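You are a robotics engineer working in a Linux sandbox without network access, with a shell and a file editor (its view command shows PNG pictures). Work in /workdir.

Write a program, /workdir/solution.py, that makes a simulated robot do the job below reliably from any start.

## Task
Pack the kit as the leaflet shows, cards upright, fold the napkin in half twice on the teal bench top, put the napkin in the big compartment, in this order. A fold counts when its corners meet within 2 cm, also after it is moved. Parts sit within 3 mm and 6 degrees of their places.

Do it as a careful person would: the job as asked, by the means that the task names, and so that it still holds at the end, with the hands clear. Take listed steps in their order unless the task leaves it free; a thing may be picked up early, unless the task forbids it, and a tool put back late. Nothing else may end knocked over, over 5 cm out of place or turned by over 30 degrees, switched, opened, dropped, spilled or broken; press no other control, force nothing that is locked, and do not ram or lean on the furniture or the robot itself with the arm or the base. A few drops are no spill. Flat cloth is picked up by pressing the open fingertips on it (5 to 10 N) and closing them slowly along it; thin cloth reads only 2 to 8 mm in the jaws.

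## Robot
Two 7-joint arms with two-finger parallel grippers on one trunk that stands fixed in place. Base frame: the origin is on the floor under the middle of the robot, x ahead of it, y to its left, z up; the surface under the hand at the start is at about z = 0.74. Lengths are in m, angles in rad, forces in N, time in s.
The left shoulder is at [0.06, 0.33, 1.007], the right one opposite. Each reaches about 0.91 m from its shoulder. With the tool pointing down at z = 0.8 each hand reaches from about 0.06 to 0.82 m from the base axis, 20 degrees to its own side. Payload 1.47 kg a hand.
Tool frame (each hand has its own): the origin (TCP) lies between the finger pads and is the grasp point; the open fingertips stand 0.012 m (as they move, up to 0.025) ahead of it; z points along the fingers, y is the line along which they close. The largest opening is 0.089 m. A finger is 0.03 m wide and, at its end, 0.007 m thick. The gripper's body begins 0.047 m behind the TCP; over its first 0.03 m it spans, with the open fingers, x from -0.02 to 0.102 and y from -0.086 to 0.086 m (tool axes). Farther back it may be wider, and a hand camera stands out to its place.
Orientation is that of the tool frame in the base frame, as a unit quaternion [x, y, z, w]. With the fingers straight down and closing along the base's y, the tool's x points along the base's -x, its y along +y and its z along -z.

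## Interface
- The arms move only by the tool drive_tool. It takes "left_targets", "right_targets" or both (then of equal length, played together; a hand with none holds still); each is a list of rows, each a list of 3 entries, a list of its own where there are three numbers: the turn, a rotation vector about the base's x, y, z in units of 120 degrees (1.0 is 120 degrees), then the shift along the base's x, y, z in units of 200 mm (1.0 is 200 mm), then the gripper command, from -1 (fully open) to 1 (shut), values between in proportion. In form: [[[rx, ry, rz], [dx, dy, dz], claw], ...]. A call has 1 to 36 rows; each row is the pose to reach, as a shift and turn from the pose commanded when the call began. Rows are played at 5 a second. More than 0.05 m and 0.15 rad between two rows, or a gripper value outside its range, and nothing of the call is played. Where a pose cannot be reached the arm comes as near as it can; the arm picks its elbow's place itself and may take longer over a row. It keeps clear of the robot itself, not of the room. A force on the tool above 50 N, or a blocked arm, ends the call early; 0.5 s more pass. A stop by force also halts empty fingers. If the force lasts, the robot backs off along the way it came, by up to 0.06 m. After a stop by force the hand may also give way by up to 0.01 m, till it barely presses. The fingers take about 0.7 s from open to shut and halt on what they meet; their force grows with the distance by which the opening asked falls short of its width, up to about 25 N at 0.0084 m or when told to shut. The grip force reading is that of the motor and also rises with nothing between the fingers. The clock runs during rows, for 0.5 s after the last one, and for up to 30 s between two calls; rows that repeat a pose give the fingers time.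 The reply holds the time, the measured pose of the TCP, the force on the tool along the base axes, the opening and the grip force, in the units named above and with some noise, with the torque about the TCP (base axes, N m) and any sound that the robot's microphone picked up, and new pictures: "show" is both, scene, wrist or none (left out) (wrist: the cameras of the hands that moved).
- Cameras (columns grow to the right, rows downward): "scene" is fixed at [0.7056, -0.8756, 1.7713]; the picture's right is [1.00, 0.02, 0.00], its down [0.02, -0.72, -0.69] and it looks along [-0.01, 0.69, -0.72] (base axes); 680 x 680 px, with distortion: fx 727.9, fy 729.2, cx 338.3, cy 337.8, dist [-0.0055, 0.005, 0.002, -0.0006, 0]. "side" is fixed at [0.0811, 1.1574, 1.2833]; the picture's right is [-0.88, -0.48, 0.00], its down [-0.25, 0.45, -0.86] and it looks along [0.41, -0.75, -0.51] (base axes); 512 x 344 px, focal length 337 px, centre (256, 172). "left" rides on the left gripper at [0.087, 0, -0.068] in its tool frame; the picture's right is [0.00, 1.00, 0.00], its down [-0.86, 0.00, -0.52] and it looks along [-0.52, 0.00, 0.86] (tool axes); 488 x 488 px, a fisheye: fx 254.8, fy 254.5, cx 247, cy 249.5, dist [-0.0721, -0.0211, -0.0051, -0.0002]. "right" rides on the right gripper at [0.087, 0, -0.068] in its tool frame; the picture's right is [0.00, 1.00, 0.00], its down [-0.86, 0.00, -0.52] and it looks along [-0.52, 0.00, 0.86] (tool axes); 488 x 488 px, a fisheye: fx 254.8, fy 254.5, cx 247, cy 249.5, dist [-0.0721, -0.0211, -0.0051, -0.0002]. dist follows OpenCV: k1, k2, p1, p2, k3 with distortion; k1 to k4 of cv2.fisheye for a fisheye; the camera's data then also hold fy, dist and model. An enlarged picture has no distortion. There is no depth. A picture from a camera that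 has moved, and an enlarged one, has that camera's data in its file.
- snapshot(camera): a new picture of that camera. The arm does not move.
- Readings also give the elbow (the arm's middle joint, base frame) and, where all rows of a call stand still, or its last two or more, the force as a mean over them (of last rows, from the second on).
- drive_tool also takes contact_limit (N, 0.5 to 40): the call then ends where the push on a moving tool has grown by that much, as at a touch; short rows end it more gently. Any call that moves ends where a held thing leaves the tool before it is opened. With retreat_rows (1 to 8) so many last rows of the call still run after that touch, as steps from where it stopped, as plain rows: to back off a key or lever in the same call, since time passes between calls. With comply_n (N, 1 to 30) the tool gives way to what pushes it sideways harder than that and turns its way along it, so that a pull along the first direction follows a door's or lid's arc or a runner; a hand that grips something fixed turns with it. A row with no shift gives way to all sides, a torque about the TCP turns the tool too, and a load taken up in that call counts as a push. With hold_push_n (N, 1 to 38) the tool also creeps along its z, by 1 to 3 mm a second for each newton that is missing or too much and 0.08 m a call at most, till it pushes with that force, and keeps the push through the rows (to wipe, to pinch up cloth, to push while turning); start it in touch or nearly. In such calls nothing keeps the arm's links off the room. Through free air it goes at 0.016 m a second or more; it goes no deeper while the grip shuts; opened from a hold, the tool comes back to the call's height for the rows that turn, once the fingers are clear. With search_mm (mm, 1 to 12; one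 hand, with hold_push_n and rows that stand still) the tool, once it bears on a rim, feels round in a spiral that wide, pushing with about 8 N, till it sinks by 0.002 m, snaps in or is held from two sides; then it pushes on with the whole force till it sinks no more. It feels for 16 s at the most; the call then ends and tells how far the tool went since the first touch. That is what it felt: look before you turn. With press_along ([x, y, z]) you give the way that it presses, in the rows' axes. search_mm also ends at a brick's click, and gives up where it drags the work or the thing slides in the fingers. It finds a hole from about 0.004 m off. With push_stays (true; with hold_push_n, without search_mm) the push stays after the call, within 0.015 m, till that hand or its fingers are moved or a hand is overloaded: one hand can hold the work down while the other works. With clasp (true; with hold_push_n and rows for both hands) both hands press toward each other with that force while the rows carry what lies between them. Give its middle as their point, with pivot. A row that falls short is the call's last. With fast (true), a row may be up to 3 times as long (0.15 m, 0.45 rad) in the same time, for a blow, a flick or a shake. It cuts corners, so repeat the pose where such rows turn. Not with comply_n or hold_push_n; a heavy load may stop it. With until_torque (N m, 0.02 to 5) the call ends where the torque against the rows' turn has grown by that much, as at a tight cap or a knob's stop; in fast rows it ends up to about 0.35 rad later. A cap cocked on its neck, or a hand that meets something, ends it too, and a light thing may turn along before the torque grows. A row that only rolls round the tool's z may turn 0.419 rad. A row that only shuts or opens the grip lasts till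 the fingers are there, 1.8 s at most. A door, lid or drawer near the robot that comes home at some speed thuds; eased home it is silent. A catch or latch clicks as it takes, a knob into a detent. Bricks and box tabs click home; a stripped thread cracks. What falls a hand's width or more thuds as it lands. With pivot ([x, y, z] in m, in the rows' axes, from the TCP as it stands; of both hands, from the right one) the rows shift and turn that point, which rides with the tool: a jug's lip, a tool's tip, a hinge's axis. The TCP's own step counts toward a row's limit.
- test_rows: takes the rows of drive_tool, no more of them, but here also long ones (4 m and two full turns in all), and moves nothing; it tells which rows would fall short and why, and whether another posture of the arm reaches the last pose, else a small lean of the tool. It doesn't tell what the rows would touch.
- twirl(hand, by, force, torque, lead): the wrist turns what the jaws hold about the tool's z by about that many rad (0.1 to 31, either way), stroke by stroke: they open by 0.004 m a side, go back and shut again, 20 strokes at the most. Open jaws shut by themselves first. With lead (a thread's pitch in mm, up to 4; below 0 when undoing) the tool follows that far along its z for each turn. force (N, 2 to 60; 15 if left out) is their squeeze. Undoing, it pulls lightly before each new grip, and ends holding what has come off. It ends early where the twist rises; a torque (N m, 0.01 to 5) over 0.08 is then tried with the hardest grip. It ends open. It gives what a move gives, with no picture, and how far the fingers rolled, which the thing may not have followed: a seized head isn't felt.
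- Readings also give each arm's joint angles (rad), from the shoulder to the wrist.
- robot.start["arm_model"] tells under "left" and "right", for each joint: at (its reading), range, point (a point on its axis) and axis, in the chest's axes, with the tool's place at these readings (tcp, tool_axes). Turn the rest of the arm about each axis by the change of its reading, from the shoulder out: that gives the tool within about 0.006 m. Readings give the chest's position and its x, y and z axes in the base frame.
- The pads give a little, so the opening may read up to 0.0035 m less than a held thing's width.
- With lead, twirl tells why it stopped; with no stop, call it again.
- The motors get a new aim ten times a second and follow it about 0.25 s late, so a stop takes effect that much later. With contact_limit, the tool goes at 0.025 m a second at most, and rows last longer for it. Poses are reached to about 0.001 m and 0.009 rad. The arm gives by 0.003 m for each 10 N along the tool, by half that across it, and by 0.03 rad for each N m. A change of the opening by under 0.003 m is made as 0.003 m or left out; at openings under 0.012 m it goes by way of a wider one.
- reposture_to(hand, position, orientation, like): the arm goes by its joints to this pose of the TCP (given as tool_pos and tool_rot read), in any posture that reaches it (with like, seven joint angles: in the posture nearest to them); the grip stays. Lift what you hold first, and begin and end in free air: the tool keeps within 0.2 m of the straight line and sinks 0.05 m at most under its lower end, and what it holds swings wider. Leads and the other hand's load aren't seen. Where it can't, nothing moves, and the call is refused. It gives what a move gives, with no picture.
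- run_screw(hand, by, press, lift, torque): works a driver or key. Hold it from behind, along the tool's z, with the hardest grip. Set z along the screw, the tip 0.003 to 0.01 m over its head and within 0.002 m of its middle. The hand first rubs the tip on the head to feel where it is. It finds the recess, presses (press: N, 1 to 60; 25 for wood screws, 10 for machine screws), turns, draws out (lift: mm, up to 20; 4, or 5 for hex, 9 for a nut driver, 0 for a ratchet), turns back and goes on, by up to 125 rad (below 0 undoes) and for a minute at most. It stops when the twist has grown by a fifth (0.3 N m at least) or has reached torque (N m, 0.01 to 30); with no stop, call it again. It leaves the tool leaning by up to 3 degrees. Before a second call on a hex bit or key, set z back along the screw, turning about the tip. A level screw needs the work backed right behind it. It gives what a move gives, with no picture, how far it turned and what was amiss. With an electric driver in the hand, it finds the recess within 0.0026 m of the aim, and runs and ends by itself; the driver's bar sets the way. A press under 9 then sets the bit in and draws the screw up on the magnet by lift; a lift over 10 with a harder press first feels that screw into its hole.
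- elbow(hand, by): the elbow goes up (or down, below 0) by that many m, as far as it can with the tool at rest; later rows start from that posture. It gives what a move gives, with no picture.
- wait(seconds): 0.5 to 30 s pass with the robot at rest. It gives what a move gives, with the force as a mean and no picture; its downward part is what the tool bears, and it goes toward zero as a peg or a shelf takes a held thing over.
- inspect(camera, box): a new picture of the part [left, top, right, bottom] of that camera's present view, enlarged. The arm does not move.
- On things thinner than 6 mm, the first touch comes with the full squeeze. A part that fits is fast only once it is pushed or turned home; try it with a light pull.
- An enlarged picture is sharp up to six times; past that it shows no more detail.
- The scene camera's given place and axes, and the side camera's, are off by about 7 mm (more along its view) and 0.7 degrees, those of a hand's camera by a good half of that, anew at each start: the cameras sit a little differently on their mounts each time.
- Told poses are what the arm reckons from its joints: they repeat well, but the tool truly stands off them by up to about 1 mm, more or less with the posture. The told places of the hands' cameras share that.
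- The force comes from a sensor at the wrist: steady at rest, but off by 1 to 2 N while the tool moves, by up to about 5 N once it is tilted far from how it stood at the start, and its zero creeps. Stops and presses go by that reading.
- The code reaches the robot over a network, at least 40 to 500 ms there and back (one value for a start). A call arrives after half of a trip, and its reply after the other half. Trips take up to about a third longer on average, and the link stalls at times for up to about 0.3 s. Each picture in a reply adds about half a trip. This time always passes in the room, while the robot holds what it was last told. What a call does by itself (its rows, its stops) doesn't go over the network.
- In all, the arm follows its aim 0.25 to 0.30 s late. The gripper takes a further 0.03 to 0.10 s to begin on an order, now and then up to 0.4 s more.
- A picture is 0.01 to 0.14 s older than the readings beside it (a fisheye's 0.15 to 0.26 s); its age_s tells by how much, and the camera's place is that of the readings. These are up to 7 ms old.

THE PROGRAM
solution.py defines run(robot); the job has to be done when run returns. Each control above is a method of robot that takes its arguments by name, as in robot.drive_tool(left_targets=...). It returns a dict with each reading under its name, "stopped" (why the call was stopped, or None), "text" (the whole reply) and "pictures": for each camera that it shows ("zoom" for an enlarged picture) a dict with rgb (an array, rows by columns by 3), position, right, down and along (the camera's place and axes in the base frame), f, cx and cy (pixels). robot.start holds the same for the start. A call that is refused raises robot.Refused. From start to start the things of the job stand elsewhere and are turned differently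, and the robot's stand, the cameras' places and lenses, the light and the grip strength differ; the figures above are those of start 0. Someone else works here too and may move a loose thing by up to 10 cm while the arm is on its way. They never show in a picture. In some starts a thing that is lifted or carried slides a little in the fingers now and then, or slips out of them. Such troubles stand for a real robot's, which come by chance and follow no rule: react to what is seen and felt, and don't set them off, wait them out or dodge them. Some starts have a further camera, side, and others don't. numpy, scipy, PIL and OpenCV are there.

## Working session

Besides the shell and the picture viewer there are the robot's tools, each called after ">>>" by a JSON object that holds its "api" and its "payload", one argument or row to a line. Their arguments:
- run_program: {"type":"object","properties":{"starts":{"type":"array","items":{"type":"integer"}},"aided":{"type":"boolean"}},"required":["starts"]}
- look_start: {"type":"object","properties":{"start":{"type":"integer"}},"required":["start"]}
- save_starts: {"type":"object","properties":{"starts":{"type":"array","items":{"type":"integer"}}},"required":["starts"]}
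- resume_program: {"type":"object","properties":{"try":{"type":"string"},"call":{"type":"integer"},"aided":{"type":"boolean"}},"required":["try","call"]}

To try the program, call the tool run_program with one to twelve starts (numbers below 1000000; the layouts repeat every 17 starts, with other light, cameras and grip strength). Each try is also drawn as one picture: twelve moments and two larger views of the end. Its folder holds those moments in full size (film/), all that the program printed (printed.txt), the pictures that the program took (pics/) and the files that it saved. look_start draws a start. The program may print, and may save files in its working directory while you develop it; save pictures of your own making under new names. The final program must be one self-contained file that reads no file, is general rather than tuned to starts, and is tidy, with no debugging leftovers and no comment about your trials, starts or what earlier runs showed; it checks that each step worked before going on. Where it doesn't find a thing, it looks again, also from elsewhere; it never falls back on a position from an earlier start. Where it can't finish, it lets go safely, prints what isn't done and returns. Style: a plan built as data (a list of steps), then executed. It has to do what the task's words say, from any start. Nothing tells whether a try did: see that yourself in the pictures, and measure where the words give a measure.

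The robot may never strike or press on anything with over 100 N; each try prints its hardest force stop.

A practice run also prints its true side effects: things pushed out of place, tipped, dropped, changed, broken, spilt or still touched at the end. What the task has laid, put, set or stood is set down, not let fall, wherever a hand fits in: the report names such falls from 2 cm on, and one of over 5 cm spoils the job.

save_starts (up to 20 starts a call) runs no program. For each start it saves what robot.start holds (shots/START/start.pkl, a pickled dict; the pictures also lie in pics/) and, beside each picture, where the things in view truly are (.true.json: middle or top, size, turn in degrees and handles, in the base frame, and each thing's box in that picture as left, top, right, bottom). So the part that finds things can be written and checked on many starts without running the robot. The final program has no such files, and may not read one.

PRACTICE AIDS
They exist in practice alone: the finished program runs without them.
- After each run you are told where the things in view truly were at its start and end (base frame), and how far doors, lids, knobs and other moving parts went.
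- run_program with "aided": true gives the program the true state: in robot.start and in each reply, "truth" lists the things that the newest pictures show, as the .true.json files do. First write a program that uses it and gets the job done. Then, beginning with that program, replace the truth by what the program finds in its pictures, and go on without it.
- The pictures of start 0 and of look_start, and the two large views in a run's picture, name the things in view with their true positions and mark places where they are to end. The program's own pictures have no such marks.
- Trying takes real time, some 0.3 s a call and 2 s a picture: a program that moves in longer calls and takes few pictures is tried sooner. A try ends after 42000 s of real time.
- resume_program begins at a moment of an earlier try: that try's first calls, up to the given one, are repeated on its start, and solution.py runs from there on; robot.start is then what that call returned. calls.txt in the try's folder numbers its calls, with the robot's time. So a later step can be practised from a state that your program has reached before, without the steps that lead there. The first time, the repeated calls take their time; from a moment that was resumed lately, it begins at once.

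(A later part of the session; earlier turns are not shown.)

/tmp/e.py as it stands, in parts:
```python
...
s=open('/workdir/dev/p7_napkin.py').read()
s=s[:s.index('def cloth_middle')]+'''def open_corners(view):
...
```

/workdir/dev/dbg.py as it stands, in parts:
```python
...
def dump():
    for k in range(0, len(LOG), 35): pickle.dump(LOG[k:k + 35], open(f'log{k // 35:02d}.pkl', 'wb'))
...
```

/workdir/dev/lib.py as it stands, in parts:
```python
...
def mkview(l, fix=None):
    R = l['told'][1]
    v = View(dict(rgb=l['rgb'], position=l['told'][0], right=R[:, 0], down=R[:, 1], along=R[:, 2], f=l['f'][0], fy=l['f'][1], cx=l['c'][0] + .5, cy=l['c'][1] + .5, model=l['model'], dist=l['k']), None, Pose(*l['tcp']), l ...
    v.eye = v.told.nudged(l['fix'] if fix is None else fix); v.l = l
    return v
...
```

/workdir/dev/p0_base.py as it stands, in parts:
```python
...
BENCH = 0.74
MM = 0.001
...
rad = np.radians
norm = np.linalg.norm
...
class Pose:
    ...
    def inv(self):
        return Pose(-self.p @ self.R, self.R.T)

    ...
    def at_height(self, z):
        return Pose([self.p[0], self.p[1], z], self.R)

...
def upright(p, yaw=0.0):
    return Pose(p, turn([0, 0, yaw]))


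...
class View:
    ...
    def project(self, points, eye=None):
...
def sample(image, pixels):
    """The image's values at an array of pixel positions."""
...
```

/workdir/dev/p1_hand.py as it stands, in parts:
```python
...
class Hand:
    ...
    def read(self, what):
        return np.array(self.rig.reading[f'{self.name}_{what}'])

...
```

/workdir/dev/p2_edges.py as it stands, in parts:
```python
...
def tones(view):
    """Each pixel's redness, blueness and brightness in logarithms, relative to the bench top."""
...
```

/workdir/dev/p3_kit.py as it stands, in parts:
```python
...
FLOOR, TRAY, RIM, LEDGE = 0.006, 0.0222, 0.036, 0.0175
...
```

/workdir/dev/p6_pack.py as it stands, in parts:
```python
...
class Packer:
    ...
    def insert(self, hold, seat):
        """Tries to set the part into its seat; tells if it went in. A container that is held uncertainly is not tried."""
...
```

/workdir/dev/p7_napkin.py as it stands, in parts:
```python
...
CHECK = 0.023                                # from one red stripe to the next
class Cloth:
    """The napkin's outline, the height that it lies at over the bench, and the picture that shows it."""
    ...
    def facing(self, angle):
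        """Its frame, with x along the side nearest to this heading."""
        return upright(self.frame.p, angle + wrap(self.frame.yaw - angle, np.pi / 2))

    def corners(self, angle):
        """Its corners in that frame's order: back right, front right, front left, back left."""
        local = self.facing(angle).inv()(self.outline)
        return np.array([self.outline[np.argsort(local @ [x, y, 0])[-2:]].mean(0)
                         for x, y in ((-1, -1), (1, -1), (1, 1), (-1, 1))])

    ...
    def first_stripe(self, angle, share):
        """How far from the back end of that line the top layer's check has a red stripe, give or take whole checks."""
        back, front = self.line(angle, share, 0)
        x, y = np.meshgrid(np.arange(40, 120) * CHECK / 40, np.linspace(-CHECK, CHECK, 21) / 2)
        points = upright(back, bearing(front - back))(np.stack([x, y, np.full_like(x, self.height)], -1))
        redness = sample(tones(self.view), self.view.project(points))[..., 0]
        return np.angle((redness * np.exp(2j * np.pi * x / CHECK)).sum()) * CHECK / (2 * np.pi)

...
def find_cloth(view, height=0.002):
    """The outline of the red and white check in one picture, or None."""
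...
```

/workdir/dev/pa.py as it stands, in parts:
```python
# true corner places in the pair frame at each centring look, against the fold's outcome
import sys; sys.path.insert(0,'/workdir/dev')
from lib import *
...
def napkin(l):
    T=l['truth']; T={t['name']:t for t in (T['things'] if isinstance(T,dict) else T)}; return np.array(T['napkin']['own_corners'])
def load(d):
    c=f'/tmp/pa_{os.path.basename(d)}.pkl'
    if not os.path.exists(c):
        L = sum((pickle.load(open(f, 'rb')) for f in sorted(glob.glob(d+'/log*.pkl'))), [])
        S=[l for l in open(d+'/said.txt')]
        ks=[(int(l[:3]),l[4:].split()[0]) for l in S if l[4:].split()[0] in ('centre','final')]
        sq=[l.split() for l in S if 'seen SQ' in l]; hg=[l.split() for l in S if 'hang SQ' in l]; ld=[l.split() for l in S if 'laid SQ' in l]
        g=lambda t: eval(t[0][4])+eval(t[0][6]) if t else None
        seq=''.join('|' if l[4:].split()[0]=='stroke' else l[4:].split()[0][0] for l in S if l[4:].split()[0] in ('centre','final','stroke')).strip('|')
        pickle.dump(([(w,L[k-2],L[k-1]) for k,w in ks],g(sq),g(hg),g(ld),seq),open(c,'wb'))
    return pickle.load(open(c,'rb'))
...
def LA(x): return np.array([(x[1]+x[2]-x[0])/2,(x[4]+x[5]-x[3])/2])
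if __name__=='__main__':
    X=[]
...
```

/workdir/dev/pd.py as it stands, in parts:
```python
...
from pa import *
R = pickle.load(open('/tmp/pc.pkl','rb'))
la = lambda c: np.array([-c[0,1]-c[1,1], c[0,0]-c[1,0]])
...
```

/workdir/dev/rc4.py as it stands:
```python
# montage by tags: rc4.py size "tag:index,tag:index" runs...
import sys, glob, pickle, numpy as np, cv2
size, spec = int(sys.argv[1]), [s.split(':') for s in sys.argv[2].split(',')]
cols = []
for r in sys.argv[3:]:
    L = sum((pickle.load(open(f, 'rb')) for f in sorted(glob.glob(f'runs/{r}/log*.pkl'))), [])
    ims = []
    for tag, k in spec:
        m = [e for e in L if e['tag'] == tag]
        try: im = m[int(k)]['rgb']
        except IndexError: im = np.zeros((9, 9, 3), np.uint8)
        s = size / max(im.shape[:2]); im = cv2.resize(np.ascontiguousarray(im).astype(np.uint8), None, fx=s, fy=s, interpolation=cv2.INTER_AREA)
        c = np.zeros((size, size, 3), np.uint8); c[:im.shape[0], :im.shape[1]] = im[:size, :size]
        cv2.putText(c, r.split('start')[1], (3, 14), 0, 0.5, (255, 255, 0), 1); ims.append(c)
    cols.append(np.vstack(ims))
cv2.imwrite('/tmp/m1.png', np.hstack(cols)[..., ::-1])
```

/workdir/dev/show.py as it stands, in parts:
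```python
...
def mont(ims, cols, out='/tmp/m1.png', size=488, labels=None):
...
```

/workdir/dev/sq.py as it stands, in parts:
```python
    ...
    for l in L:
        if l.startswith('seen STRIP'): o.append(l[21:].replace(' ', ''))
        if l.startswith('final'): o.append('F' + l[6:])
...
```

```bash
cd /workdir && cat > dev/pe.py <<'E'
import sys, glob, numpy as np
np.set_printoptions(precision=1, suppress=True, linewidth=170)
def LA(x): return np.array([(x[1]+x[2]-x[0])/2,(x[4]+x[5]-x[3])/2, x[0], x[3]])
X=[]
for r in sys.argv[1:]:
    for d in sorted(glob.glob(f'runs/{r}_start*')):
        S=[l[4:].split() for l in open(d+'/said.txt') if 'SQUARE' in l]
        T=[(s[0],LA(eval(s[3])+eval(s[5])),int(s[7])) for s in S]
        n=[t[0] for t in T]
        if 'drawn' not in n or 'stowed' not in n: continue
        g=n.index('gathered'); k=n.index('drawn')
        seq=[T[n.index('seen')],T[g-1],T[g],T[g+1],T[g+2],T[k+1],T[-1]]
        X.append([t[1] for t in seq])
        if r>'088': print(d[5:].replace('_start',':').ljust(8),' '.join('%3.0f,%3.0f'%tuple(t[1][:2]) for t in seq),'|',seq[0][1][2:],seq[-1][1][2:],[seq[j][2] for j in (0,1,5,6)])
X=np.array(X); print(X.mean(0).T); print(X.std(0).T); D=np.diff(X,axis=1); print(D.mean(0).T); print(D.std(0).T)
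for k in (0,1):
    A=np.c_[X[:,1,:],np.ones(len(X))]; b=np.linalg.lstsq(A,X[:,5,k],rcond=None)[0]; print(b.round(2).tolist(),(X[:,5,k]-A@b).std())
E
python3 dev/pe.py 083 085 088 089 092 093 094 097; python3 dev/rc4.py 240 "rect:-4,rect:-3,rect:-2,rect:-1" 097_start120 097_start90 097_start95 097_start114 097_start113 097_start80
```

```text
089:81    15, -8  13, -5  12, -4  20, -6  -9, -8  13, -6  12, -6 | [14. -8.] [ 7. -3.] [27, 19, 19, 19]
089:82     3,-10   3,-10   4,-10   4,-14 -11,-14  -4,-12  -6,-12 | [ 6. -4.] [ 2. -4.] [15, 15, 15, 15]
089:83     4, -2   2, -0   4, -0   4, -1 -12, -3   4, -3   4, -3 | [10. -5.] [10. -3.] [14, 8, 11, 11]
089:84     5, -2   4, -2   4, -2   5, -0  -8, -0   4, -2   4, -2 | [ 8. -4.] [11. -5.] [12, 11, 12, 12]
089:85     2, -8   2, -8   4, -7   5, -6 -12, -6   5, -8   5, -8 | [ 7. -5.] [12. -4.] [14, 14, 16, 16]
089:86   -18,  4 -24,  7 -22,  5 -18,  2 -20,  2  -4, -1  -4, -1 | [11. -8.] [-2. -1.] [56, 57, 27, 27]
089:87    13,-10  16,-14  20, -8  25, -8 -16, -6   2,-11   2,-11 | [-1.  2.] [-14.   5.] [19, 30, 27, 27]
089:88     6, -4  12, -8  13, -6  13, -8 -17,-10   8, -6   8, -6 | [18. -8.] [1. 2.] [19, 18, 13, 13]
092:102   20,-14  20,-14  22,-12  19,-10  18, -7  14,-10   9, -8 | [11. -5.] [-9.  2.] [33, 33, 23, 19]
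092:103    1,  2   1,  2   1,  4   4,  1   5, -2   2, -2   3, -1 | [1. 0.] [  9. -10.] [4, 4, 13, 13]
092:104    4, -2   2, -0   2,  2  -2,  2   1,  0  -2,  2  -2,  2 | [ 8. -7.] [-1. -1.] [11, 6, 4, 4]
092:89    10, -4   2, -1   1,  0   8, -3  12, -4  10, -4  10, -5 | [11. -7.] [-3. -1.] [19, 6, 12, 12]
092:90    17,-14  17,-14  18,-12  18,-10  21,-12  16,-14  16,-16 | [14. -7.] [ 8. -2.] [31, 31, 25, 28]
092:91     0,  4   0,  4  -0,  4   4,  3   4,  4   2,  4   2,  4 | [1. 0.] [ 7. -5.] [5, 5, 9, 9]
092:92     8,-14   1,-14   2,-13   2,-12   2,-12  -2,-12  -2,-12 | [11. -4.] [-7.  1.] [23, 18, 13, 13]
092:93    10, -2   2,  0   2, -1  10, -3  12, -4   8, -2   8, -2 | [12. -5.] [-6.  4.] [17, 4, 13, 13]
093:100   -1,  2  -4,  2  -2,  4  -2,  4  -2,  4  -4,  2  -4,  2 | [11. -8.] [ 7. -1.] [18, 18, 19, 19]
093:101   -4,  8 -10, 11 -10, 12  -4,  9  -1,  7  -4,  9  -2,  9 | [14. -8.] [-4.  2.] [18, 18, 13, 13]
093:94    -2,  3  -4,  5  -5,  4  -6,  4  -3,  3  -6,  4  -6,  4 | [  9. -10.] [-5.  0.] [14, 14, 10, 10]
093:95    -8, 15 -12, 18 -13, 19  -8, 16  -6, 15 -10, 18 -10, 18 | [14. -8.] [-6.  2.] [27, 26, 23, 23]
093:96    -4, -2  -4, -2   1, -2   2, -2   4,  0   3, -0   2, -0 | [ 7. -3.] [ 9. -2.] [10, 10, 9, 9]
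093:97    -0, -8  -5, -4  -8, -5 -12, -4 -11, -6 -12, -6 -13, -4 | [ 8. -5.] [-2.  2.] [15, 8, 18, 18]
093:98    -6,  8  -6,  8  -4,  8   2,  6   5,  6   3,  6   0, 10 | [ 9. -2.] [3. 4.] [16, 16, 11, 13]
093:99     5,  1   2,  6   2,  4   3,  7   4,  6  -4,  8  -6,  8 | [ 15. -10.] [-12.  -5.] [18, 12, 17, 17]
094:105    6, -6   4, -4   4, -4   4, -4   6, -3   5, -4   1, -0 | [11. -6.] [3. 4.] [17, 11, 13, 5]
094:106   10,-10   4, -6   4, -5   1, -6  -2, -4  -2, -4  -2, -4 | [15. -7.] [-1.  1.] [24, 10, 7, 7]
094:107    4,-10  -1, -5  -2, -7  -1, -7   2, -8  -2, -8  -0, -8 | [13. -6.] [-2.  1.] [19, 8, 10, 10]
094:108   -1,  2  -1,  2   0,  2   2,  2   2,  2  -1,  4  -1,  4 | [ 5. -2.] [ 8. -5.] [5, 5, 9, 9]
094:109    4, -9   4, -9   4, -9   5,-11   4,-10   0,-12  -1,-12 | [ 7. -3.] [ 7. -6.] [16, 16, 17, 17]
094:110    3, -3  -2,  1  -2,  2  -4,  0  -2,  0  -4,  0  -4,  0 | [11. -9.] [-3. -2.] [14, 6, 7, 7]
094:111    4,  0  -1,  4  -2,  4  -2,  4  -2,  4  -4,  4  -3,  4 | [11. -6.] [-3.  2.] [13, 7, 9, 9]
094:112   12,-16  10,-12   9,-12   8,-10   8, -4   5, -2   4, -4 | [13. -3.] [ 6. -5.] [26, 17, 11, 11]
097:102    4, -2   0,  2  -2,  2  -2,  4  -2,  6  -4,  4  -4,  4 | [13. -6.] [-2.  2.] [15, 6, 8, 8]
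097:113    8, -2   4,  2   4,  2  11, -0  13, -2  10, -3  10, -3 | [ 5. -3.] [-2.  2.] [13, 8, 14, 14]
097:114   -4, -4  -4, -4  -2, -3   5, -6   6, -6   2,-10   2,-10 | [2. 2.] [ 6. -1.] [7, 7, 13, 13]
097:120    4, 18   4, 18   2, 19   0, 22  -1, 24  -3, 26  -2, 26 | [ 12. -12.] [ 4. -4.] [27, 27, 29, 29]
097:21     6,  1   2,  3   1,  4   4,  2   7,  2   4,  1   4,  1 | [ 8. -3.] [-4.  2.] [11, 8, 7, 7]
097:80    -2,  7  -2,  7  -1,  8   2,  5   6,  4   3,  2   3,  2 | [2. 1.] [ 9. -5.] [10, 10, 10, 10]
097:90    16,  2  16,  2  15,  2  16,  1  18,  1  14, -1   4,  4 | [12. -1.] [ 8. -1.] [25, 25, 19, 29]
097:95     5,  8  -2, 12   5, 10   5, 10   5, 14   0, 15   1, 15 | [ 19. -11.] [ 5. -1.] [22, 17, 17, 17]
[[ 3.6  1.3  1.5  3.  -2.6  0.7  0.3]
 [-2.  -0.5 -0.  -0.5 -0.8 -1.  -0.8]
 [10.2  4.6  4.1  5.6  2.7  2.1  1.6]
 [-5.2 -1.9 -1.3 -1.5 -2.1 -1.2 -1. ]]
[[ 7.3  8.6  8.9  9.5 10.   8.7  8.3]
 [ 7.5  7.8  7.5  7.1  7.7  8.5  8.6]
 [ 4.4  6.1  7.3  7.4  7.   6.6  6.6]
 [ 3.2  3.7  3.3  3.2  3.5  3.2  3.4]]
[[-2.4  0.2  1.5 -5.7  3.4 -0.4]
 [ 1.5  0.5 -0.5 -0.3 -0.1  0.2]
 [-5.5 -0.5  1.5 -2.9 -0.6 -0.6]
 [ 3.3  0.6 -0.2 -0.6  0.9  0.2]]
[[ 3.1  1.8  3.3 11.6 10.7  1.8]
 [ 2.   1.4  1.7  2.1  2.   1.1]
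 [ 5.7  3.   3.9  6.4  6.5  2.5]
 [ 3.5  1.6  2.3  1.7  1.8  1.5]]
[0.7, 0.05, 0.4, 0.4, -1.21] 5.951128754473704
[0.09, 1.05, -0.22, -0.38, -0.23] 3.2599513273264433
```

View /tmp/m1.png

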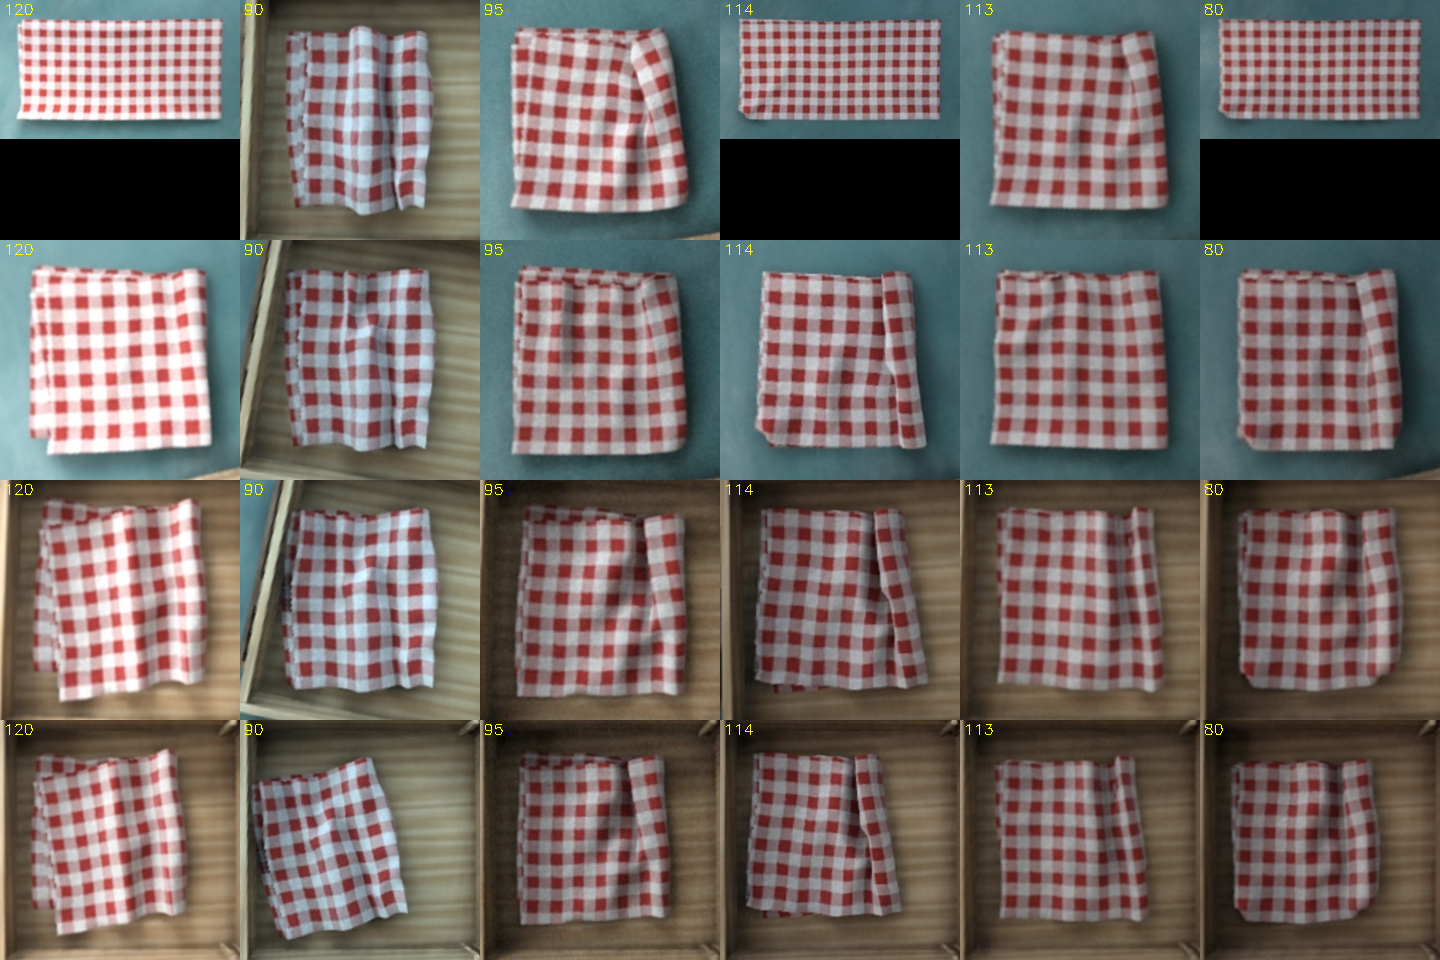

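```bash
cd /workdir && cat > dev/pf.py <<'E'
import sys, re; sys.path.insert(0,'/workdir/dev')
from pa import *
R = pickle.load(open('/tmp/pc.pkl','rb'))
la = lambda c: np.array([-c[0,1]-c[1,1], c[0,0]-c[1,0]])
def ends(view, xs):
    frame, tone, out = upright(view.tcp.p, view.tcp.yaw).at_height(BENCH + 0.003), tones(view), []
    lengths = np.arange(0.16, 0.05, -0.0005)
    for side in (-1, 1):
        lines = [[[x, side * length, 0] for length in lengths] for x in xs]
        redness, blueness, _ = sample(tone, view.project(frame(lines))).T
        redness = (redness * (blueness > -0.15)).max(1)
        out.append(lengths[(redness > 0.25 + np.median(redness[:30]) / 2).argmax()])
    return np.array(out)*1000
rows=[]; ims=[]
for d,seq,M,sq,hg,ld in R:
    if 'start86' in d: continue
    w,a,b=load(d)[0][-1]; S=open(d+'/said.txt').read().split('\n')
    st=[l for l in S if 'seen STRIP' in l][0].split(); st=eval(st[5])+eval(st[7])
    k=max(i for i,l in enumerate(S) if ' final' in l); p=[l for l in S[:k] if ' pinch ' in l][-1]; ws=[float(x) for x in re.findall(r"t',\s*([\d.e-]+)",p)]
    er=ends(mkview(b),np.linspace(-0.028,-0.01,7)); er2=ends(mkview(b),np.linspace(-0.06,-0.04,7)); el=ends(mkview(a),np.linspace(-0.06,-0.04,7)); c=M[-1][1]; t=M[-1][2]
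    f=dict(Lf=la(c)[0],Af=la(c)[1],Lb=la(M[-2][1])[0],Ab=la(M[-2][1])[1],er=er[1]-er[0],er2=er2[1]-er2[0],el=el[0]-el[1],ers=er.sum(),bow=c[:,0].sum(),span=c[1,1]-c[0,1],wl=ws[0]*1000,wr=ws[1]*1000,s0=st[0],s1=st[1],s2=st[2],s3=st[3],
      t21y=t[2,1]-t[1,1],t21x=t[2,0]-t[1,0],t30y=t[0,1]-t[3,1],t30x=t[3,0]-t[0,0])
    rows.append((d,f,LA(sq)))
K=list(rows[0][1]); X=np.array([list(r[1].values()) for r in rows]); Y=np.array([r[2] for r in rows])
def loo(cols,y):
    A=np.c_[X[:,cols],np.ones(len(X))]; H=A@np.linalg.pinv(A); return np.sqrt((((y-H@y)/(1-np.diag(H)))**2).mean()), np.linalg.pinv(A)@y
for k in (0,1):
  for pool in (16,20):
    cols=[]
    for _ in range(4):
        j=min((j for j in range(pool) if j not in cols),key=lambda j:loo(cols+[j],Y[:,k])[0]); cols.append(j); e,b=loo(cols,Y[:,k]); print('LA'[k],[K[j] for j in cols],round(e,2),b)
print(dict(zip(K,zip(X.mean(0).round(1).tolist(),X.std(0).round(1).tolist()))))
res=Y-X[:,:2]; print(np.corrcoef(res.T)[0,1]); o=np.argsort(res[:,1]-res[:,0])
sel=list(o[:4])+list(o[-4:])
for i in sel:
    w,a,b=load(rows[i][0])[0][-1]; im=np.vstack([a['rgb'][170:400,40:450],b['rgb'][190:400,40:450]]).copy(); cv2.putText(im,f"{rows[i][0][5:]} {res[i].round()}",(4,16),0,0.5,(255,255,0)); ims.append(im)
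cv2.imwrite('/tmp/m1.png',np.vstack([np.hstack(ims[:4]),np.hstack(ims[4:])])[...,::-1])
E
python3 dev/pf.py
```

```text
L ['Lf'] 4.55 [ 0.87 -1.66]
L ['Lf', 's0'] 4.36 [ 0.91 -1.3  -9.04]
L ['Lf', 's0', 'Lb'] 3.97 [  0.65  -1.65   0.6  -14.88]
L ['Lf', 's0', 'Lb', 'el'] 3.84 [  0.61  -1.68   0.58   0.32 -16.02]
L ['Lf'] 4.55 [ 0.87 -1.66]
L ['Lf', 't21y'] 3.96 [ 0.87  0.59 -6.45]
L ['Lf', 't21y', 'Lb'] 3.66 [ 0.66  0.6   0.49 -9.63]
L ['Lf', 't21y', 'Lb', 'er2'] 3.6 [  0.67   0.57   0.51   0.16 -10.92]
A ['Af'] 5.39 [ 1.  -2.5]
A ['Af', 's0'] 5.12 [1.05 1.56 6.08]
A ['Af', 's0', 'Lb'] 4.77 [ 0.85  1.9  -0.6  13.57]
A ['Af', 's0', 'Lb', 'wr'] 4.62 [ 0.79  1.82 -0.58 -0.5  15.52]
A ['Af'] 5.39 [ 1.  -2.5]
A ['Af', 's0'] 5.12 [1.05 1.56 6.08]
A ['Af', 's0', 'Lb'] 4.77 [ 0.85  1.9  -0.6  13.57]
A ['Af', 's0', 'Lb', 'wr'] 4.62 [ 0.79  1.82 -0.58 -0.5  15.52]
{'Lf': (6.2, 5.7), 'Af': (1.0, 6.5), 'Lb': (9.1, 4.1), 'Ab': (0.7, 6.7), 'er': (3.7, 7.7), 'er2': (8.2, 5.1), 'el': (4.5, 3.7), 'ers': (225.8, 14.2), 'bow': (59.1, 10.2), 'span': (178.3, 11.6), 'wl': (5.6, 3.1), 'wr': (4.9, 3.1), 's0': (-5.5, 1.2), 's1': (-0.5, 0.6), 's2': (-5.8, 1.8), 's3': (-3.3, 3.2), 't21y': (8.1, 3.9), 't21x': (-1.6, 1.9), 't30y': (-1.0, 2.7), 't30x': (-2.0, 1.2)}
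-0.5919728459727124
```

View /tmp/m1.png

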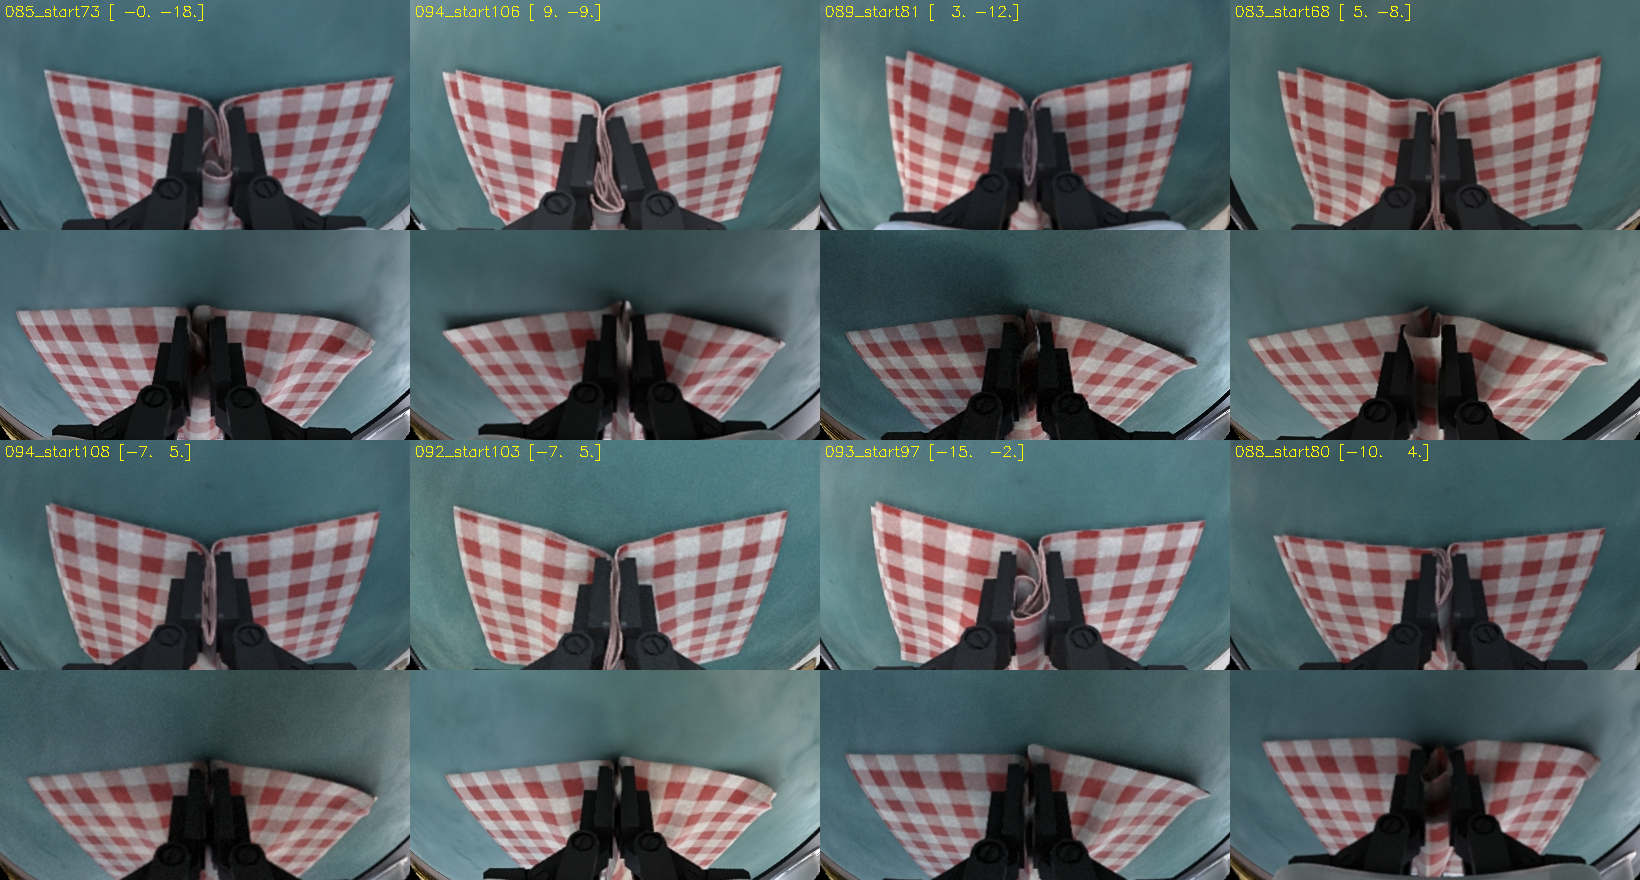

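```bash
cd /workdir && cat > dev/pg.py <<'E'
# data set of views of the folded square, with truth
import sys, os; sys.path.insert(0,'/workdir/dev')
from pa import *
def squares(d):
    c=f'/tmp/pg_{os.path.basename(d)}.pkl'
    if not os.path.exists(c):
        L = sum((pickle.load(open(f, 'rb')) for f in sorted(glob.glob(d+'/log*.pkl'))), [])
        V=[L[k-1] for k in range(len(L)) if L[k]['tag']=='rect' and L[k-1]['tag']=='see']
        pickle.dump(V,open(c,'wb'))
    return pickle.load(open(c,'rb'))
def data(runs='083 085 088 089 092 093 094 097'):
    out=[]
    for r in runs.split():
        c=f'/tmp/pgd_{r}.pkl'
        if not os.path.exists(c):
            o=[]
            for d in sorted(glob.glob(f'runs/{r}_start*')):
                V=squares(d)
                if not V: continue
                first=find_cloth(mkview(V[0])); border=first.first_stripe(np.pi/2,0.5); b2=first.first_stripe(0,0.5)
                for k,l in enumerate(V):
                    c4=napkin(l)
                    if np.ptp(c4,axis=0).max()>0.05: continue
                    level=FLOOR if c4[:,2].min()>0.745 else 0
                    cl=find_cloth(mkview(l),level+0.002)
                    o.append(dict(name=d[5:].replace('_start',':')+f'.{k}',l=l,outline=cl.outline,height=cl.height,border=border,b2=b2,c=c4,level=level))
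            pickle.dump(o,open(c,'wb'))
        out+=pickle.load(open(c,'rb'))
    for e in out:
        e['cloth']=Cloth(e['outline'],e['height'],mkview(e['l'])); p=e['cloth'].facing(0).inv()(e['c'])*1000
        e['short']=p[1,0]-p[:,0].min(); e['aside']=p[:,1].max()-p[1,1]; e['p']=p
    return out
if __name__=='__main__':
    D=data(); print(len(D), np.percentile([e['border']*1000 for e in D],[0,10,50,90,100]), np.percentile([e['b2']*1000 for e in D],[0,10,50,90,100]))
    E=[]
    for e in D:
        st=[e['cloth'].first_stripe(0,s)-e['border'] for s in (0.25,0.45,0.65,0.87)]; u=np.unwrap([0.005,*st],period=CHECK)*1000; E.append(u[-1]-e['short'])
        if abs(E[-1])>7 or e['short']>19: print(e['name'],e['level'],u[1:].round(),round(e['short']),round(e['aside']))
    E=np.array(E); print(np.median(E),1.48*np.median(abs(E-np.median(E))))
E
time python3 dev/pg.py
```

```text
167 [ 8.81  9.02  9.35  9.9  10.23] [-2.73 -2.26 -1.72 -0.72  0.69]
083:50.3 0.006 [ 1. -3. -9. -3.] 14 16
083:55.3 0.006 [11. 15. 23. 24.] 24 6
083:68.3 0 [-6. -7. -8. -6.] 15 13
083:68.4 0.006 [ 3. -3. -2. -2.] 25 21
083:74.4 0.006 [-1.  5. -2. -6.] 12 4
085:68.3 0 [ 6. 11. 15. 20.] 23 0
085:74.4 0.006 [ 3.  8. 15. 20.] 21 0
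088:50.3 0 [ 3.  1. -3. -4.] 5 2
088:78.4 0 [ 1. -0. -6. -8.] 4 3
089:81.2 0 [ 7. 10. 15. 21.] 23 0
089:81.3 0 [5. 5. 5. 9.] 16 0
089:81.4 0.006 [ 0.  1.  1. -1.] 17 0
089:88.4 0 [ 6.  6.  5. -3.] 15 1
092:102.3 0 [ 6. 12. 17. 23.] 28 0
092:90.3 0 [ 7. 13. 17. 22.] 25 0
092:90.4 0.006 [ 9. 12. 15. 18.] 20 0
092:90.5 0.006 [ 4.  5.  7. 10.] 21 0
094:105.4 0 [5. 5. 3. 1.] 8 0
097:120.3 0 [-2. -4. -6. -9.] 12 14
097:120.4 0.006 [  1.  -5.  -9. -18.] 4 25
097:90.3 0 [-1.  1.  3.  3.] 25 4
097:95.3 0 [ 7. 11. 14. 18.] 19 5
-0.5310674867130515 1.8863534731573166
real	1m8.401s
user	0m59.816s
sys	0m5.673s
```

```bash
cd /workdir && cat > dev/ph.py <<'E'
import sys; sys.path.insert(0,'/workdir/dev')
from pg import *
def patch(e, cell=0.0004):
    cl=e['cloth']; f=upright(cl.corners(0)[3],cl.facing(0).yaw)
    X,Y=np.meshgrid(np.arange(-0.015,0.085,cell),np.arange(0.015,-0.085,-cell))
    im=sample(cl.view.rgb,cl.view.project(f(np.dstack([X,Y,0*X+cl.height])))).copy()
    for k,p in enumerate(f.inv()(e['c'])): cv2.circle(im,(int((p[0]+0.015)/cell),int((0.015-p[1])/cell)),2,[(0,0,0),(0,255,0),(255,255,0),(0,0,255)][k],-1)
    return im
if __name__=='__main__':
    D={e['name']:e for e in data()}
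    mont([patch(D[n]) for n in sys.argv[1:]],6,size=250,labels=sys.argv[1:])
E
python3 dev/ph.py 083:50.3 083:55.3 083:68.3 083:68.4 083:74.4 085:68.3 088:50.3 088:78.4 089:81.2 089:81.4 089:88.4 092:102.3 092:90.3 092:90.5 097:120.3 097:90.3 097:95.3 097:114.3
```

```text
(no output)
```

View /tmp/m1.png

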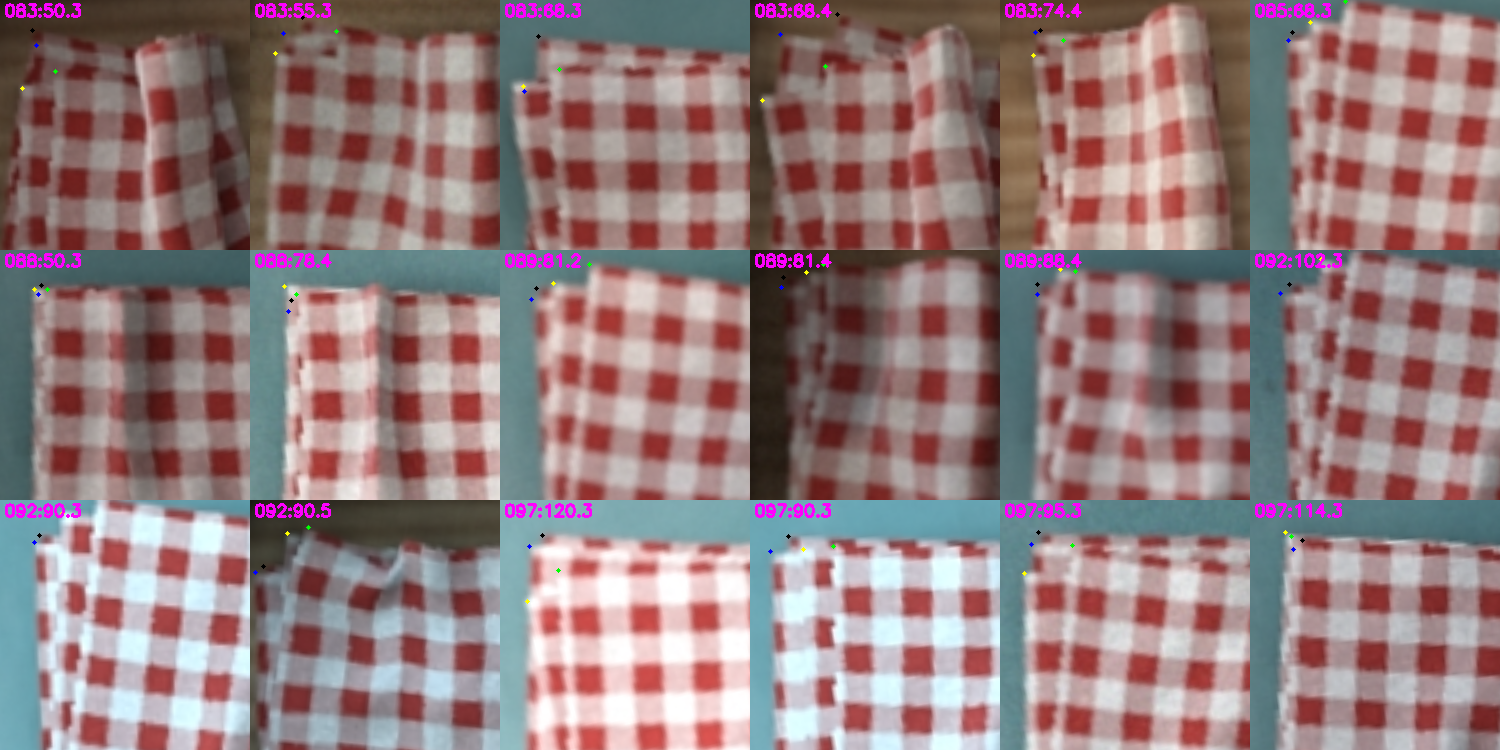

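```bash
cd /workdir && cat > dev/pi.py <<'E'
import sys, re; sys.path.insert(0,'/workdir/dev')
from pg import *
D=data('092 093 094 097')
for a,b in zip(D,D[1:]):
    r,s,k=re.split('[:.]',a['name'])
    if a['name'].split('.')[0]!=b['name'].split('.')[0] or a['level']!=b['level']: continue
    S=open(f'runs/{r}_start{s}/said.txt').read().split('\n'); I=[i for i,l in enumerate(S) if l[4:].startswith('seen')]
    seg=S[I[int(k)]:I[int(k)+1]]; w=[round(float(re.findall(r"t',\s*([\d.e-]+)",l)[0])*1000,1) for l in seg if ' pinch ' in l]; sh=[l.split()[-1] for l in seg if ' short' in l]
    d=(b['c']-a['c'])[:,:2]*1000; mx=lambda c: round(max(norm(p-q) for p in c for q in c)*1000)
    print(a['name'].ljust(10),'box' if a['level'] else '   ',sh,w,'c0 moved',d[0].round(),'c1-c0',(d[1]-d[0]).round(),'c2-c0',(d[2]-d[0]).round(),mx(a['c']),mx(b['c']))
E
python3 dev/pi.py
```

```text
092:102.4  box ['15.53'] [1.6] c0 moved [-1.  1.] c1-c0 [-15.  -2.] c2-c0 [0. 1.] 23 19
092:104.3      ['9.04'] [2.0] c0 moved [0. 1.] c1-c0 [-5. -1.] c2-c0 [0. 0.] 11 6
092:89.2       ['15.68'] [0.0, 1.5] c0 moved [-1.  0.] c1-c0 [-17.  -1.] c2-c0 [-1.  0.] 19 6
092:90.4   box ['17.88'] [0.9, 1.5] c0 moved [-3. -1.] c1-c0 [-1.  3.] c2-c0 [-3.  1.] 25 28
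092:92.3       ['12.87'] [0.0, 1.2] c0 moved [-2.  0.] c1-c0 [-12.   2.] c2-c0 [-1.  1.] 23 18
092:93.2       ['16.53'] [0.0, 1.5] c0 moved [-3.  0.] c1-c0 [-14.  -2.] c2-c0 [-1.  1.] 17 4
093:100.3      ['10.35'] [1.9] c0 moved [-1.  0.] c1-c0 [-5. -3.] c2-c0 [-1.  1.] 18 18
093:101.2      ['13.51'] [2.0] c0 moved [0. 0.] c1-c0 [-11.  -7.] c2-c0 [0. 1.] 18 18
093:94.3       ['9.42'] [0.8, 1.9] c0 moved [-4. -1.] c1-c0 [-3. -4.] c2-c0 [1. 0.] 14 14
093:95.3       ['13.50'] [2.0] c0 moved [-2.  1.] c1-c0 [-8. -5.] c2-c0 [1. 0.] 27 26
093:97.3       ['9.09'] [2.1] c0 moved [1. 1.] c1-c0 [-10.  -8.] c2-c0 [ 0. -1.] 15 8
093:98.3   box ['11.75'] [1.9] c0 moved [-1.  0.] c1-c0 [-8. -7.] c2-c0 [0. 0.] 11 13
093:99.3       ['14.48'] [3.6] c0 moved [0. 0.] c1-c0 [-11.  -5.] c2-c0 [ 2. -4.] 18 12
094:105.3      ['11.39'] [2.0] c0 moved [-2.  0.] c1-c0 [-5. -4.] c2-c0 [0. 0.] 17 11
094:105.5  box ['12.34'] [2.0] c0 moved [1. 2.] c1-c0 [-8. -7.] c2-c0 [0. 0.] 13 5
094:106.2      ['16.65'] [2.0] c0 moved [1. 1.] c1-c0 [-13.  -6.] c2-c0 [0. 0.] 24 10
094:107.3      ['13.52'] [2.0] c0 moved [1. 0.] c1-c0 [-13.  -7.] c2-c0 [ 0. -1.] 19 8
094:110.2      ['11.83'] [2.0] c0 moved [0. 0.] c1-c0 [-9. -5.] c2-c0 [-1.  0.] 14 6
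094:111.3      ['11.75'] [2.1] c0 moved [2. 1.] c1-c0 [-12.  -7.] c2-c0 [-1. -1.] 13 7
094:112.3      ['14.64'] [2.5] c0 moved [0. 0.] c1-c0 [-10.  -5.] c2-c0 [ 5. -3.] 26 17
097:102.3      ['12.35'] [1.9] c0 moved [-1.  0.] c1-c0 [-7. -5.] c2-c0 [1. 0.] 15 6
097:113.2      ['13.30'] [0.0, 1.5] c0 moved [-8.  2.] c1-c0 [-9. -7.] c2-c0 [0. 0.] 13 8
097:21.2       ['10.57'] [2.0] c0 moved [0. 0.] c1-c0 [-9. -3.] c2-c0 [-1.  0.] 11 8
097:90.4   box ['17.89'] [4.1] c0 moved [-17. -14.] c1-c0 [-4.  1.] c2-c0 [-8. -3.] 19 14
097:90.5   box ['15.10'] [5.3] c0 moved [ 0. -2.] c1-c0 [-4. -8.] c2-c0 [-1. -5.] 14 29
097:95.3       ['17.77'] [2.0] c0 moved [0. 0.] c1-c0 [-14.  -6.] c2-c0 [0. 1.] 22 17
```

```bash
cd /workdir && cat > dev/pj.py <<'E'
import sys, re; sys.path.insert(0,'/workdir/dev')
from pg import *
D=data(); F={}
for e in D:
    r,s,k=re.split('[:.]',e['name'])
    if (r,s) not in F: F[r,s]=find_cloth(mkview(squares(f'runs/{r}_start{s}')[0])); F[r,s].red=tones(F[r,s].view)[...,0].copy()
    e['first']=F[r,s]; e['cloth'].red=tones(e['cloth'].view)[...,0].copy()
def patch(cl,frame,xs,ys):
    x,y=np.meshgrid(np.arange(*xs)*MM,np.arange(*ys)*MM); P=frame(np.dstack([x,-y,0*x+cl.height]))
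    return sample(cl.red,cl.view.project(P)),P
def top(e,w,h,lam,pen):
    f=e['first']; c=f.corners(np.pi/2); T,_=patch(f,upright(c[3],f.facing(np.pi/2).yaw),(1,w),(1,h))
    cl=e['cloth']; best=[]
    for a in rad(np.arange(-15,16,5)):
        fr=upright(cl.corners(0)[3],cl.facing(0).yaw+a); im,P=patch(cl,fr,(-19,45+w),(-19,45+h))
        S=cv2.matchTemplate(im,T,cv2.TM_CCOEFF_NORMED); P=P[:S.shape[0],:S.shape[1]]; q=cl.facing(0).inv()(P)
        S=S-lam*(q[...,0]-q[...,1])/CHECK-pen*abs(a); i=np.unravel_index(S.argmax(),S.shape); best.append((S[i],*q[i][:2]*1000))
    return np.array(max(best)[1:])
if __name__=='__main__':
  for w,h,lam in ((26,38,.15),(26,60,.15),(20,38,.15),(20,50,.15),(26,38,.25),(26,38,.1),(20,38,.25),(20,30,.2),(35,38,.2)):
    E=np.array([top(e,w,h,lam,0)-e['p'][1,:2] for e in D]); m=np.median(E,0); bad=abs(E-m).max(1)>8
    print(w,h,lam,m,E[~bad].std(0),bad.sum(),[(e['name'],(x-m).round().astype(int).tolist()) for e,x,b in zip(D,E,bad) if b][:12])
E
time python3 dev/pj.py
```

```text
26 38 0.15 [ 0.83 -0.43] [1.17 0.93] 4 [('083:55.3', [-27, 0]), ('083:67.3', [2, 24]), ('083:68.4', [-29, -2]), ('093:100.5', [-4, 20])]
26 60 0.15 [ 1.35 -0.06] [1.35 0.94] 22 [('083:50.3', [1, 22]), ('083:55.3', [-25, 2]), ('083:67.3', [0, 23]), ('083:68.3', [-22, 6]), ('083:68.4', [-31, 21]), ('083:73.4', [2, 24]), ('083:74.4', [-4, 21]), ('085:55.3', [-2, 21]), ('085:67.3', [-28, 4]), ('088:76.4', [8, 23]), ('089:82.4', [-2, 20]), ('089:86.5', [-4, 20])]
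20 38 0.15 [ 0.64 -0.2 ] [1.16 0.97] 23 [('083:50.2', [-16, 0]), ('083:55.2', [-14, 5]), ('083:55.3', [-26, 0]), ('083:66.4', [-14, 10]), ('083:67.3', [2, 23]), ('083:68.3', [-15, 9]), ('083:68.4', [-29, -2]), ('083:69.3', [-15, 3]), ('083:69.4', [-17, 4]), ('085:55.2', [-14, 4]), ('085:67.3', [-24, 5]), ('085:69.3', [-12, 5])]
20 50 0.15 [1.44 0.19] [1.34 0.93] 47 [('083:50.2', [-17, -1]), ('083:50.3', [-22, 23]), ('083:55.2', [-14, 5]), ('083:55.3', [-25, 2]), ('083:66.4', [-13, 9]), ('083:67.3', [4, 24]), ('083:68.3', [-21, 7]), ('083:68.4', [-29, 22]), ('083:69.3', [-14, 3]), ('083:69.4', [-15, 4]), ('083:71.3', [-17, 5]), ('083:73.4', [2, 23])]
26 38 0.25 [ 0.19 -0.08] [1.19 0.91] 41 [('083:50.3', [-20, 20]), ('083:55.2', [0, 20]), ('083:55.3', [-26, 0]), ('083:66.4', [-3, 20]), ('083:67.3', [0, 23]), ('083:68.4', [-27, 23]), ('083:71.4', [-2, 19]), ('083:73.4', [0, 22]), ('083:74.4', [-1, 20]), ('085:50.3', [-7, 19]), ('085:55.3', [1, 21]), ('085:67.3', [-26, 5])]
26 38 0.1 [ 1.07 -0.41] [1.17 0.92] 3 [('083:55.3', [-27, 0]), ('083:67.3', [2, 24]), ('083:68.4', [-29, -3])]
20 38 0.25 [-0.11  0.29] [1.06 0.93] 68 [('083:50.2', [-15, -1]), ('083:50.3', [-16, 2]), ('083:55.2', [-13, 5]), ('083:55.3', [-26, 1]), ('083:66.4', [-13, 9]), ('083:67.3', [1, 22]), ('083:68.3', [-16, 8]), ('083:68.4', [-28, 21]), ('083:69.3', [-14, 2]), ('083:69.4', [-18, 3]), ('083:71.3', [-15, 6]), ('083:71.4', [-16, 8])]
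20 30 0.2 [-4.69  5.87] [3.05 2.24] 110 [('083:50.2', [-9, 23]), ('083:50.3', [-11, 14]), ('083:55.2', [-8, -1]), ('083:55.3', [-24, -8]), ('083:66.3', [-1, 11]), ('083:66.4', [-15, 0]), ('083:67.2', [-1, 26]), ('083:67.3', [3, 14]), ('083:68.3', [-15, 21]), ('083:68.4', [-25, 15]), ('083:69.3', [-18, 9]), ('083:69.4', [-20, 9])]
35 38 0.2 [ 0.99 -0.31] [1.14 1.03] 12 [('083:55.3', [-21, 3]), ('083:67.3', [2, 22]), ('083:68.4', [-29, 23]), ('083:74.4', [-28, 12]), ('085:55.3', [0, 21]), ('085:68.4', [-23, 4]), ('089:81.4', [-23, 4]), ('092:102.4', [-27, -2]), ('093:100.5', [-2, 19]), ('094:105.6', [0, 23]), ('097:120.4', [-8, 36]), ('097:95.3', [-20, 1])]
real	0m39.081s
user	0m37.606s
sys	0m1.702s
```

```bash
cd /workdir && cat > dev/pk2.py <<'E'
import sys, re; sys.path.insert(0,'/workdir/dev')
from pj import *
for w,h,lam in ((26,38,.08),(26,38,.06),(26,38,.12),(28,34,.09),(30,38,.08)):
    E=np.array([top(e,w,h,lam,0)-e['p'][1,:2] for e in D]); m=np.median(E,0); bad=abs(E-m).max(1)>8
    print(w,h,lam,m,E[~bad].std(0),bad.sum(),[(e['name'],(x-m).round().astype(int).tolist()) for e,x,b in zip(D,E,bad) if b][:8])
R=[]
for e in D:
    cl=e['cloth']; o=cl.facing(0).inv()(cl.outline)[:,:2]*1000; c1=top(e,26,38,.09,0)+[-1,1]
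    P=np.array([o[np.argsort(o@d)[-2:]].mean(0) for d in ([-1,.45],[-.45,1])]+[c1]); mx=lambda c: max(norm(p-q) for p in c for q in c)
    R.append([mx(P),mx(e['p']),c1[0]-P[0,0],e['short'],P[1,1]-c1[1],e['aside']])
    if max(R[-1][:2])>19 and e['name']>'089': print(e['name'],np.round(R[-1]))
R=np.array(R); d=R[:,::2]-R[:,1::2]; print(np.median(d,0),1.48*np.median(abs(d-np.median(d,0)),0),np.percentile(d,[2,98],axis=0))
E
python3 dev/pk2.py
```

```text
26 38 0.08 [ 1.16 -0.43] [1.19 0.91] 3 [('083:55.3', [-27, 0]), ('083:67.3', [2, 24]), ('083:68.4', [-29, -3])]
26 38 0.06 [ 1.26 -0.4 ] [1.07 0.88] 4 [('083:55.3', [-27, 0]), ('083:67.3', [1, 24]), ('083:68.4', [-29, -3]), ('097:90.6', [-8, -22])]
26 38 0.12 [ 0.99 -0.43] [1.17 0.93] 3 [('083:55.3', [-27, 0]), ('083:67.3', [2, 24]), ('083:68.4', [-29, -3])]
28 34 0.09 [ 1.16 -0.4 ] [0.99 0.94] 4 [('083:55.3', [-27, 0]), ('083:67.3', [2, 24]), ('083:68.4', [-31, -3]), ('097:90.6', [-8, -22])]
30 38 0.08 [ 1.16 -0.47] [1.18 0.95] 3 [('083:55.3', [-23, 2]), ('083:67.3', [2, 24]), ('083:68.4', [-27, -1])]
089:81.2 [22. 27. 20. 23. -9.  0.]
089:81.4 [19. 19. 15. 17. -6.  0.]
089:86.5 [ 8. 27.  8.  9.  1.  1.]
089:87.3 [22. 19. 13. 14.  3.  2.]
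089:87.4 [18. 30. 12. 10. -1.  6.]
089:87.5 [13. 27.  5.  8. -1.  5.]
089:88.3 [19. 19. 17. 18. -5.  0.]
092:102.3 [32. 33. 25. 28. -3.  0.]
092:102.4 [23. 23. 16. 18. -5.  0.]
092:90.3 [29. 31. 24. 25. -0.  0.]
092:90.4 [25. 25. 18. 20. -2.  0.]
092:90.5 [26. 28. 17. 21. -4.  0.]
092:92.3 [14. 23. 12. 15. -5.  0.]
093:100.4 [20. 18.  6.  7.  6.  6.]
093:101.3 [19. 18.  3.  3. 13. 13.]
093:95.3 [27. 27. 14. 14. 13. 12.]
093:95.4 [29. 26.  5.  6. 18. 18.]
093:95.5 [23. 23.  0.  0. 17. 19.]
093:99.5 [21. 17. -1.  0. 10. 10.]
094:106.2 [21. 24. 17. 18. -1.  0.]
094:112.3 [15. 26. 13. 19. -5.  0.]
097:120.3 [16. 27. 12. 12. 14. 14.]
097:120.4 [23. 29.  1.  4. 23. 25.]
097:90.3 [27. 25. 26. 25.  5.  4.]
097:90.4 [20. 19. 19. 19. -0.  1.]
097:90.6 [ 7. 29.  7.  8.  4.  8.]
097:95.3 [17. 22. 17. 19.  4.  5.]
[-1.63 -0.36 -1.09] [3.48 1.52 1.64] [[-19.84  -5.15  -7.24]
 [  4.09   2.32   1.  ]]
```

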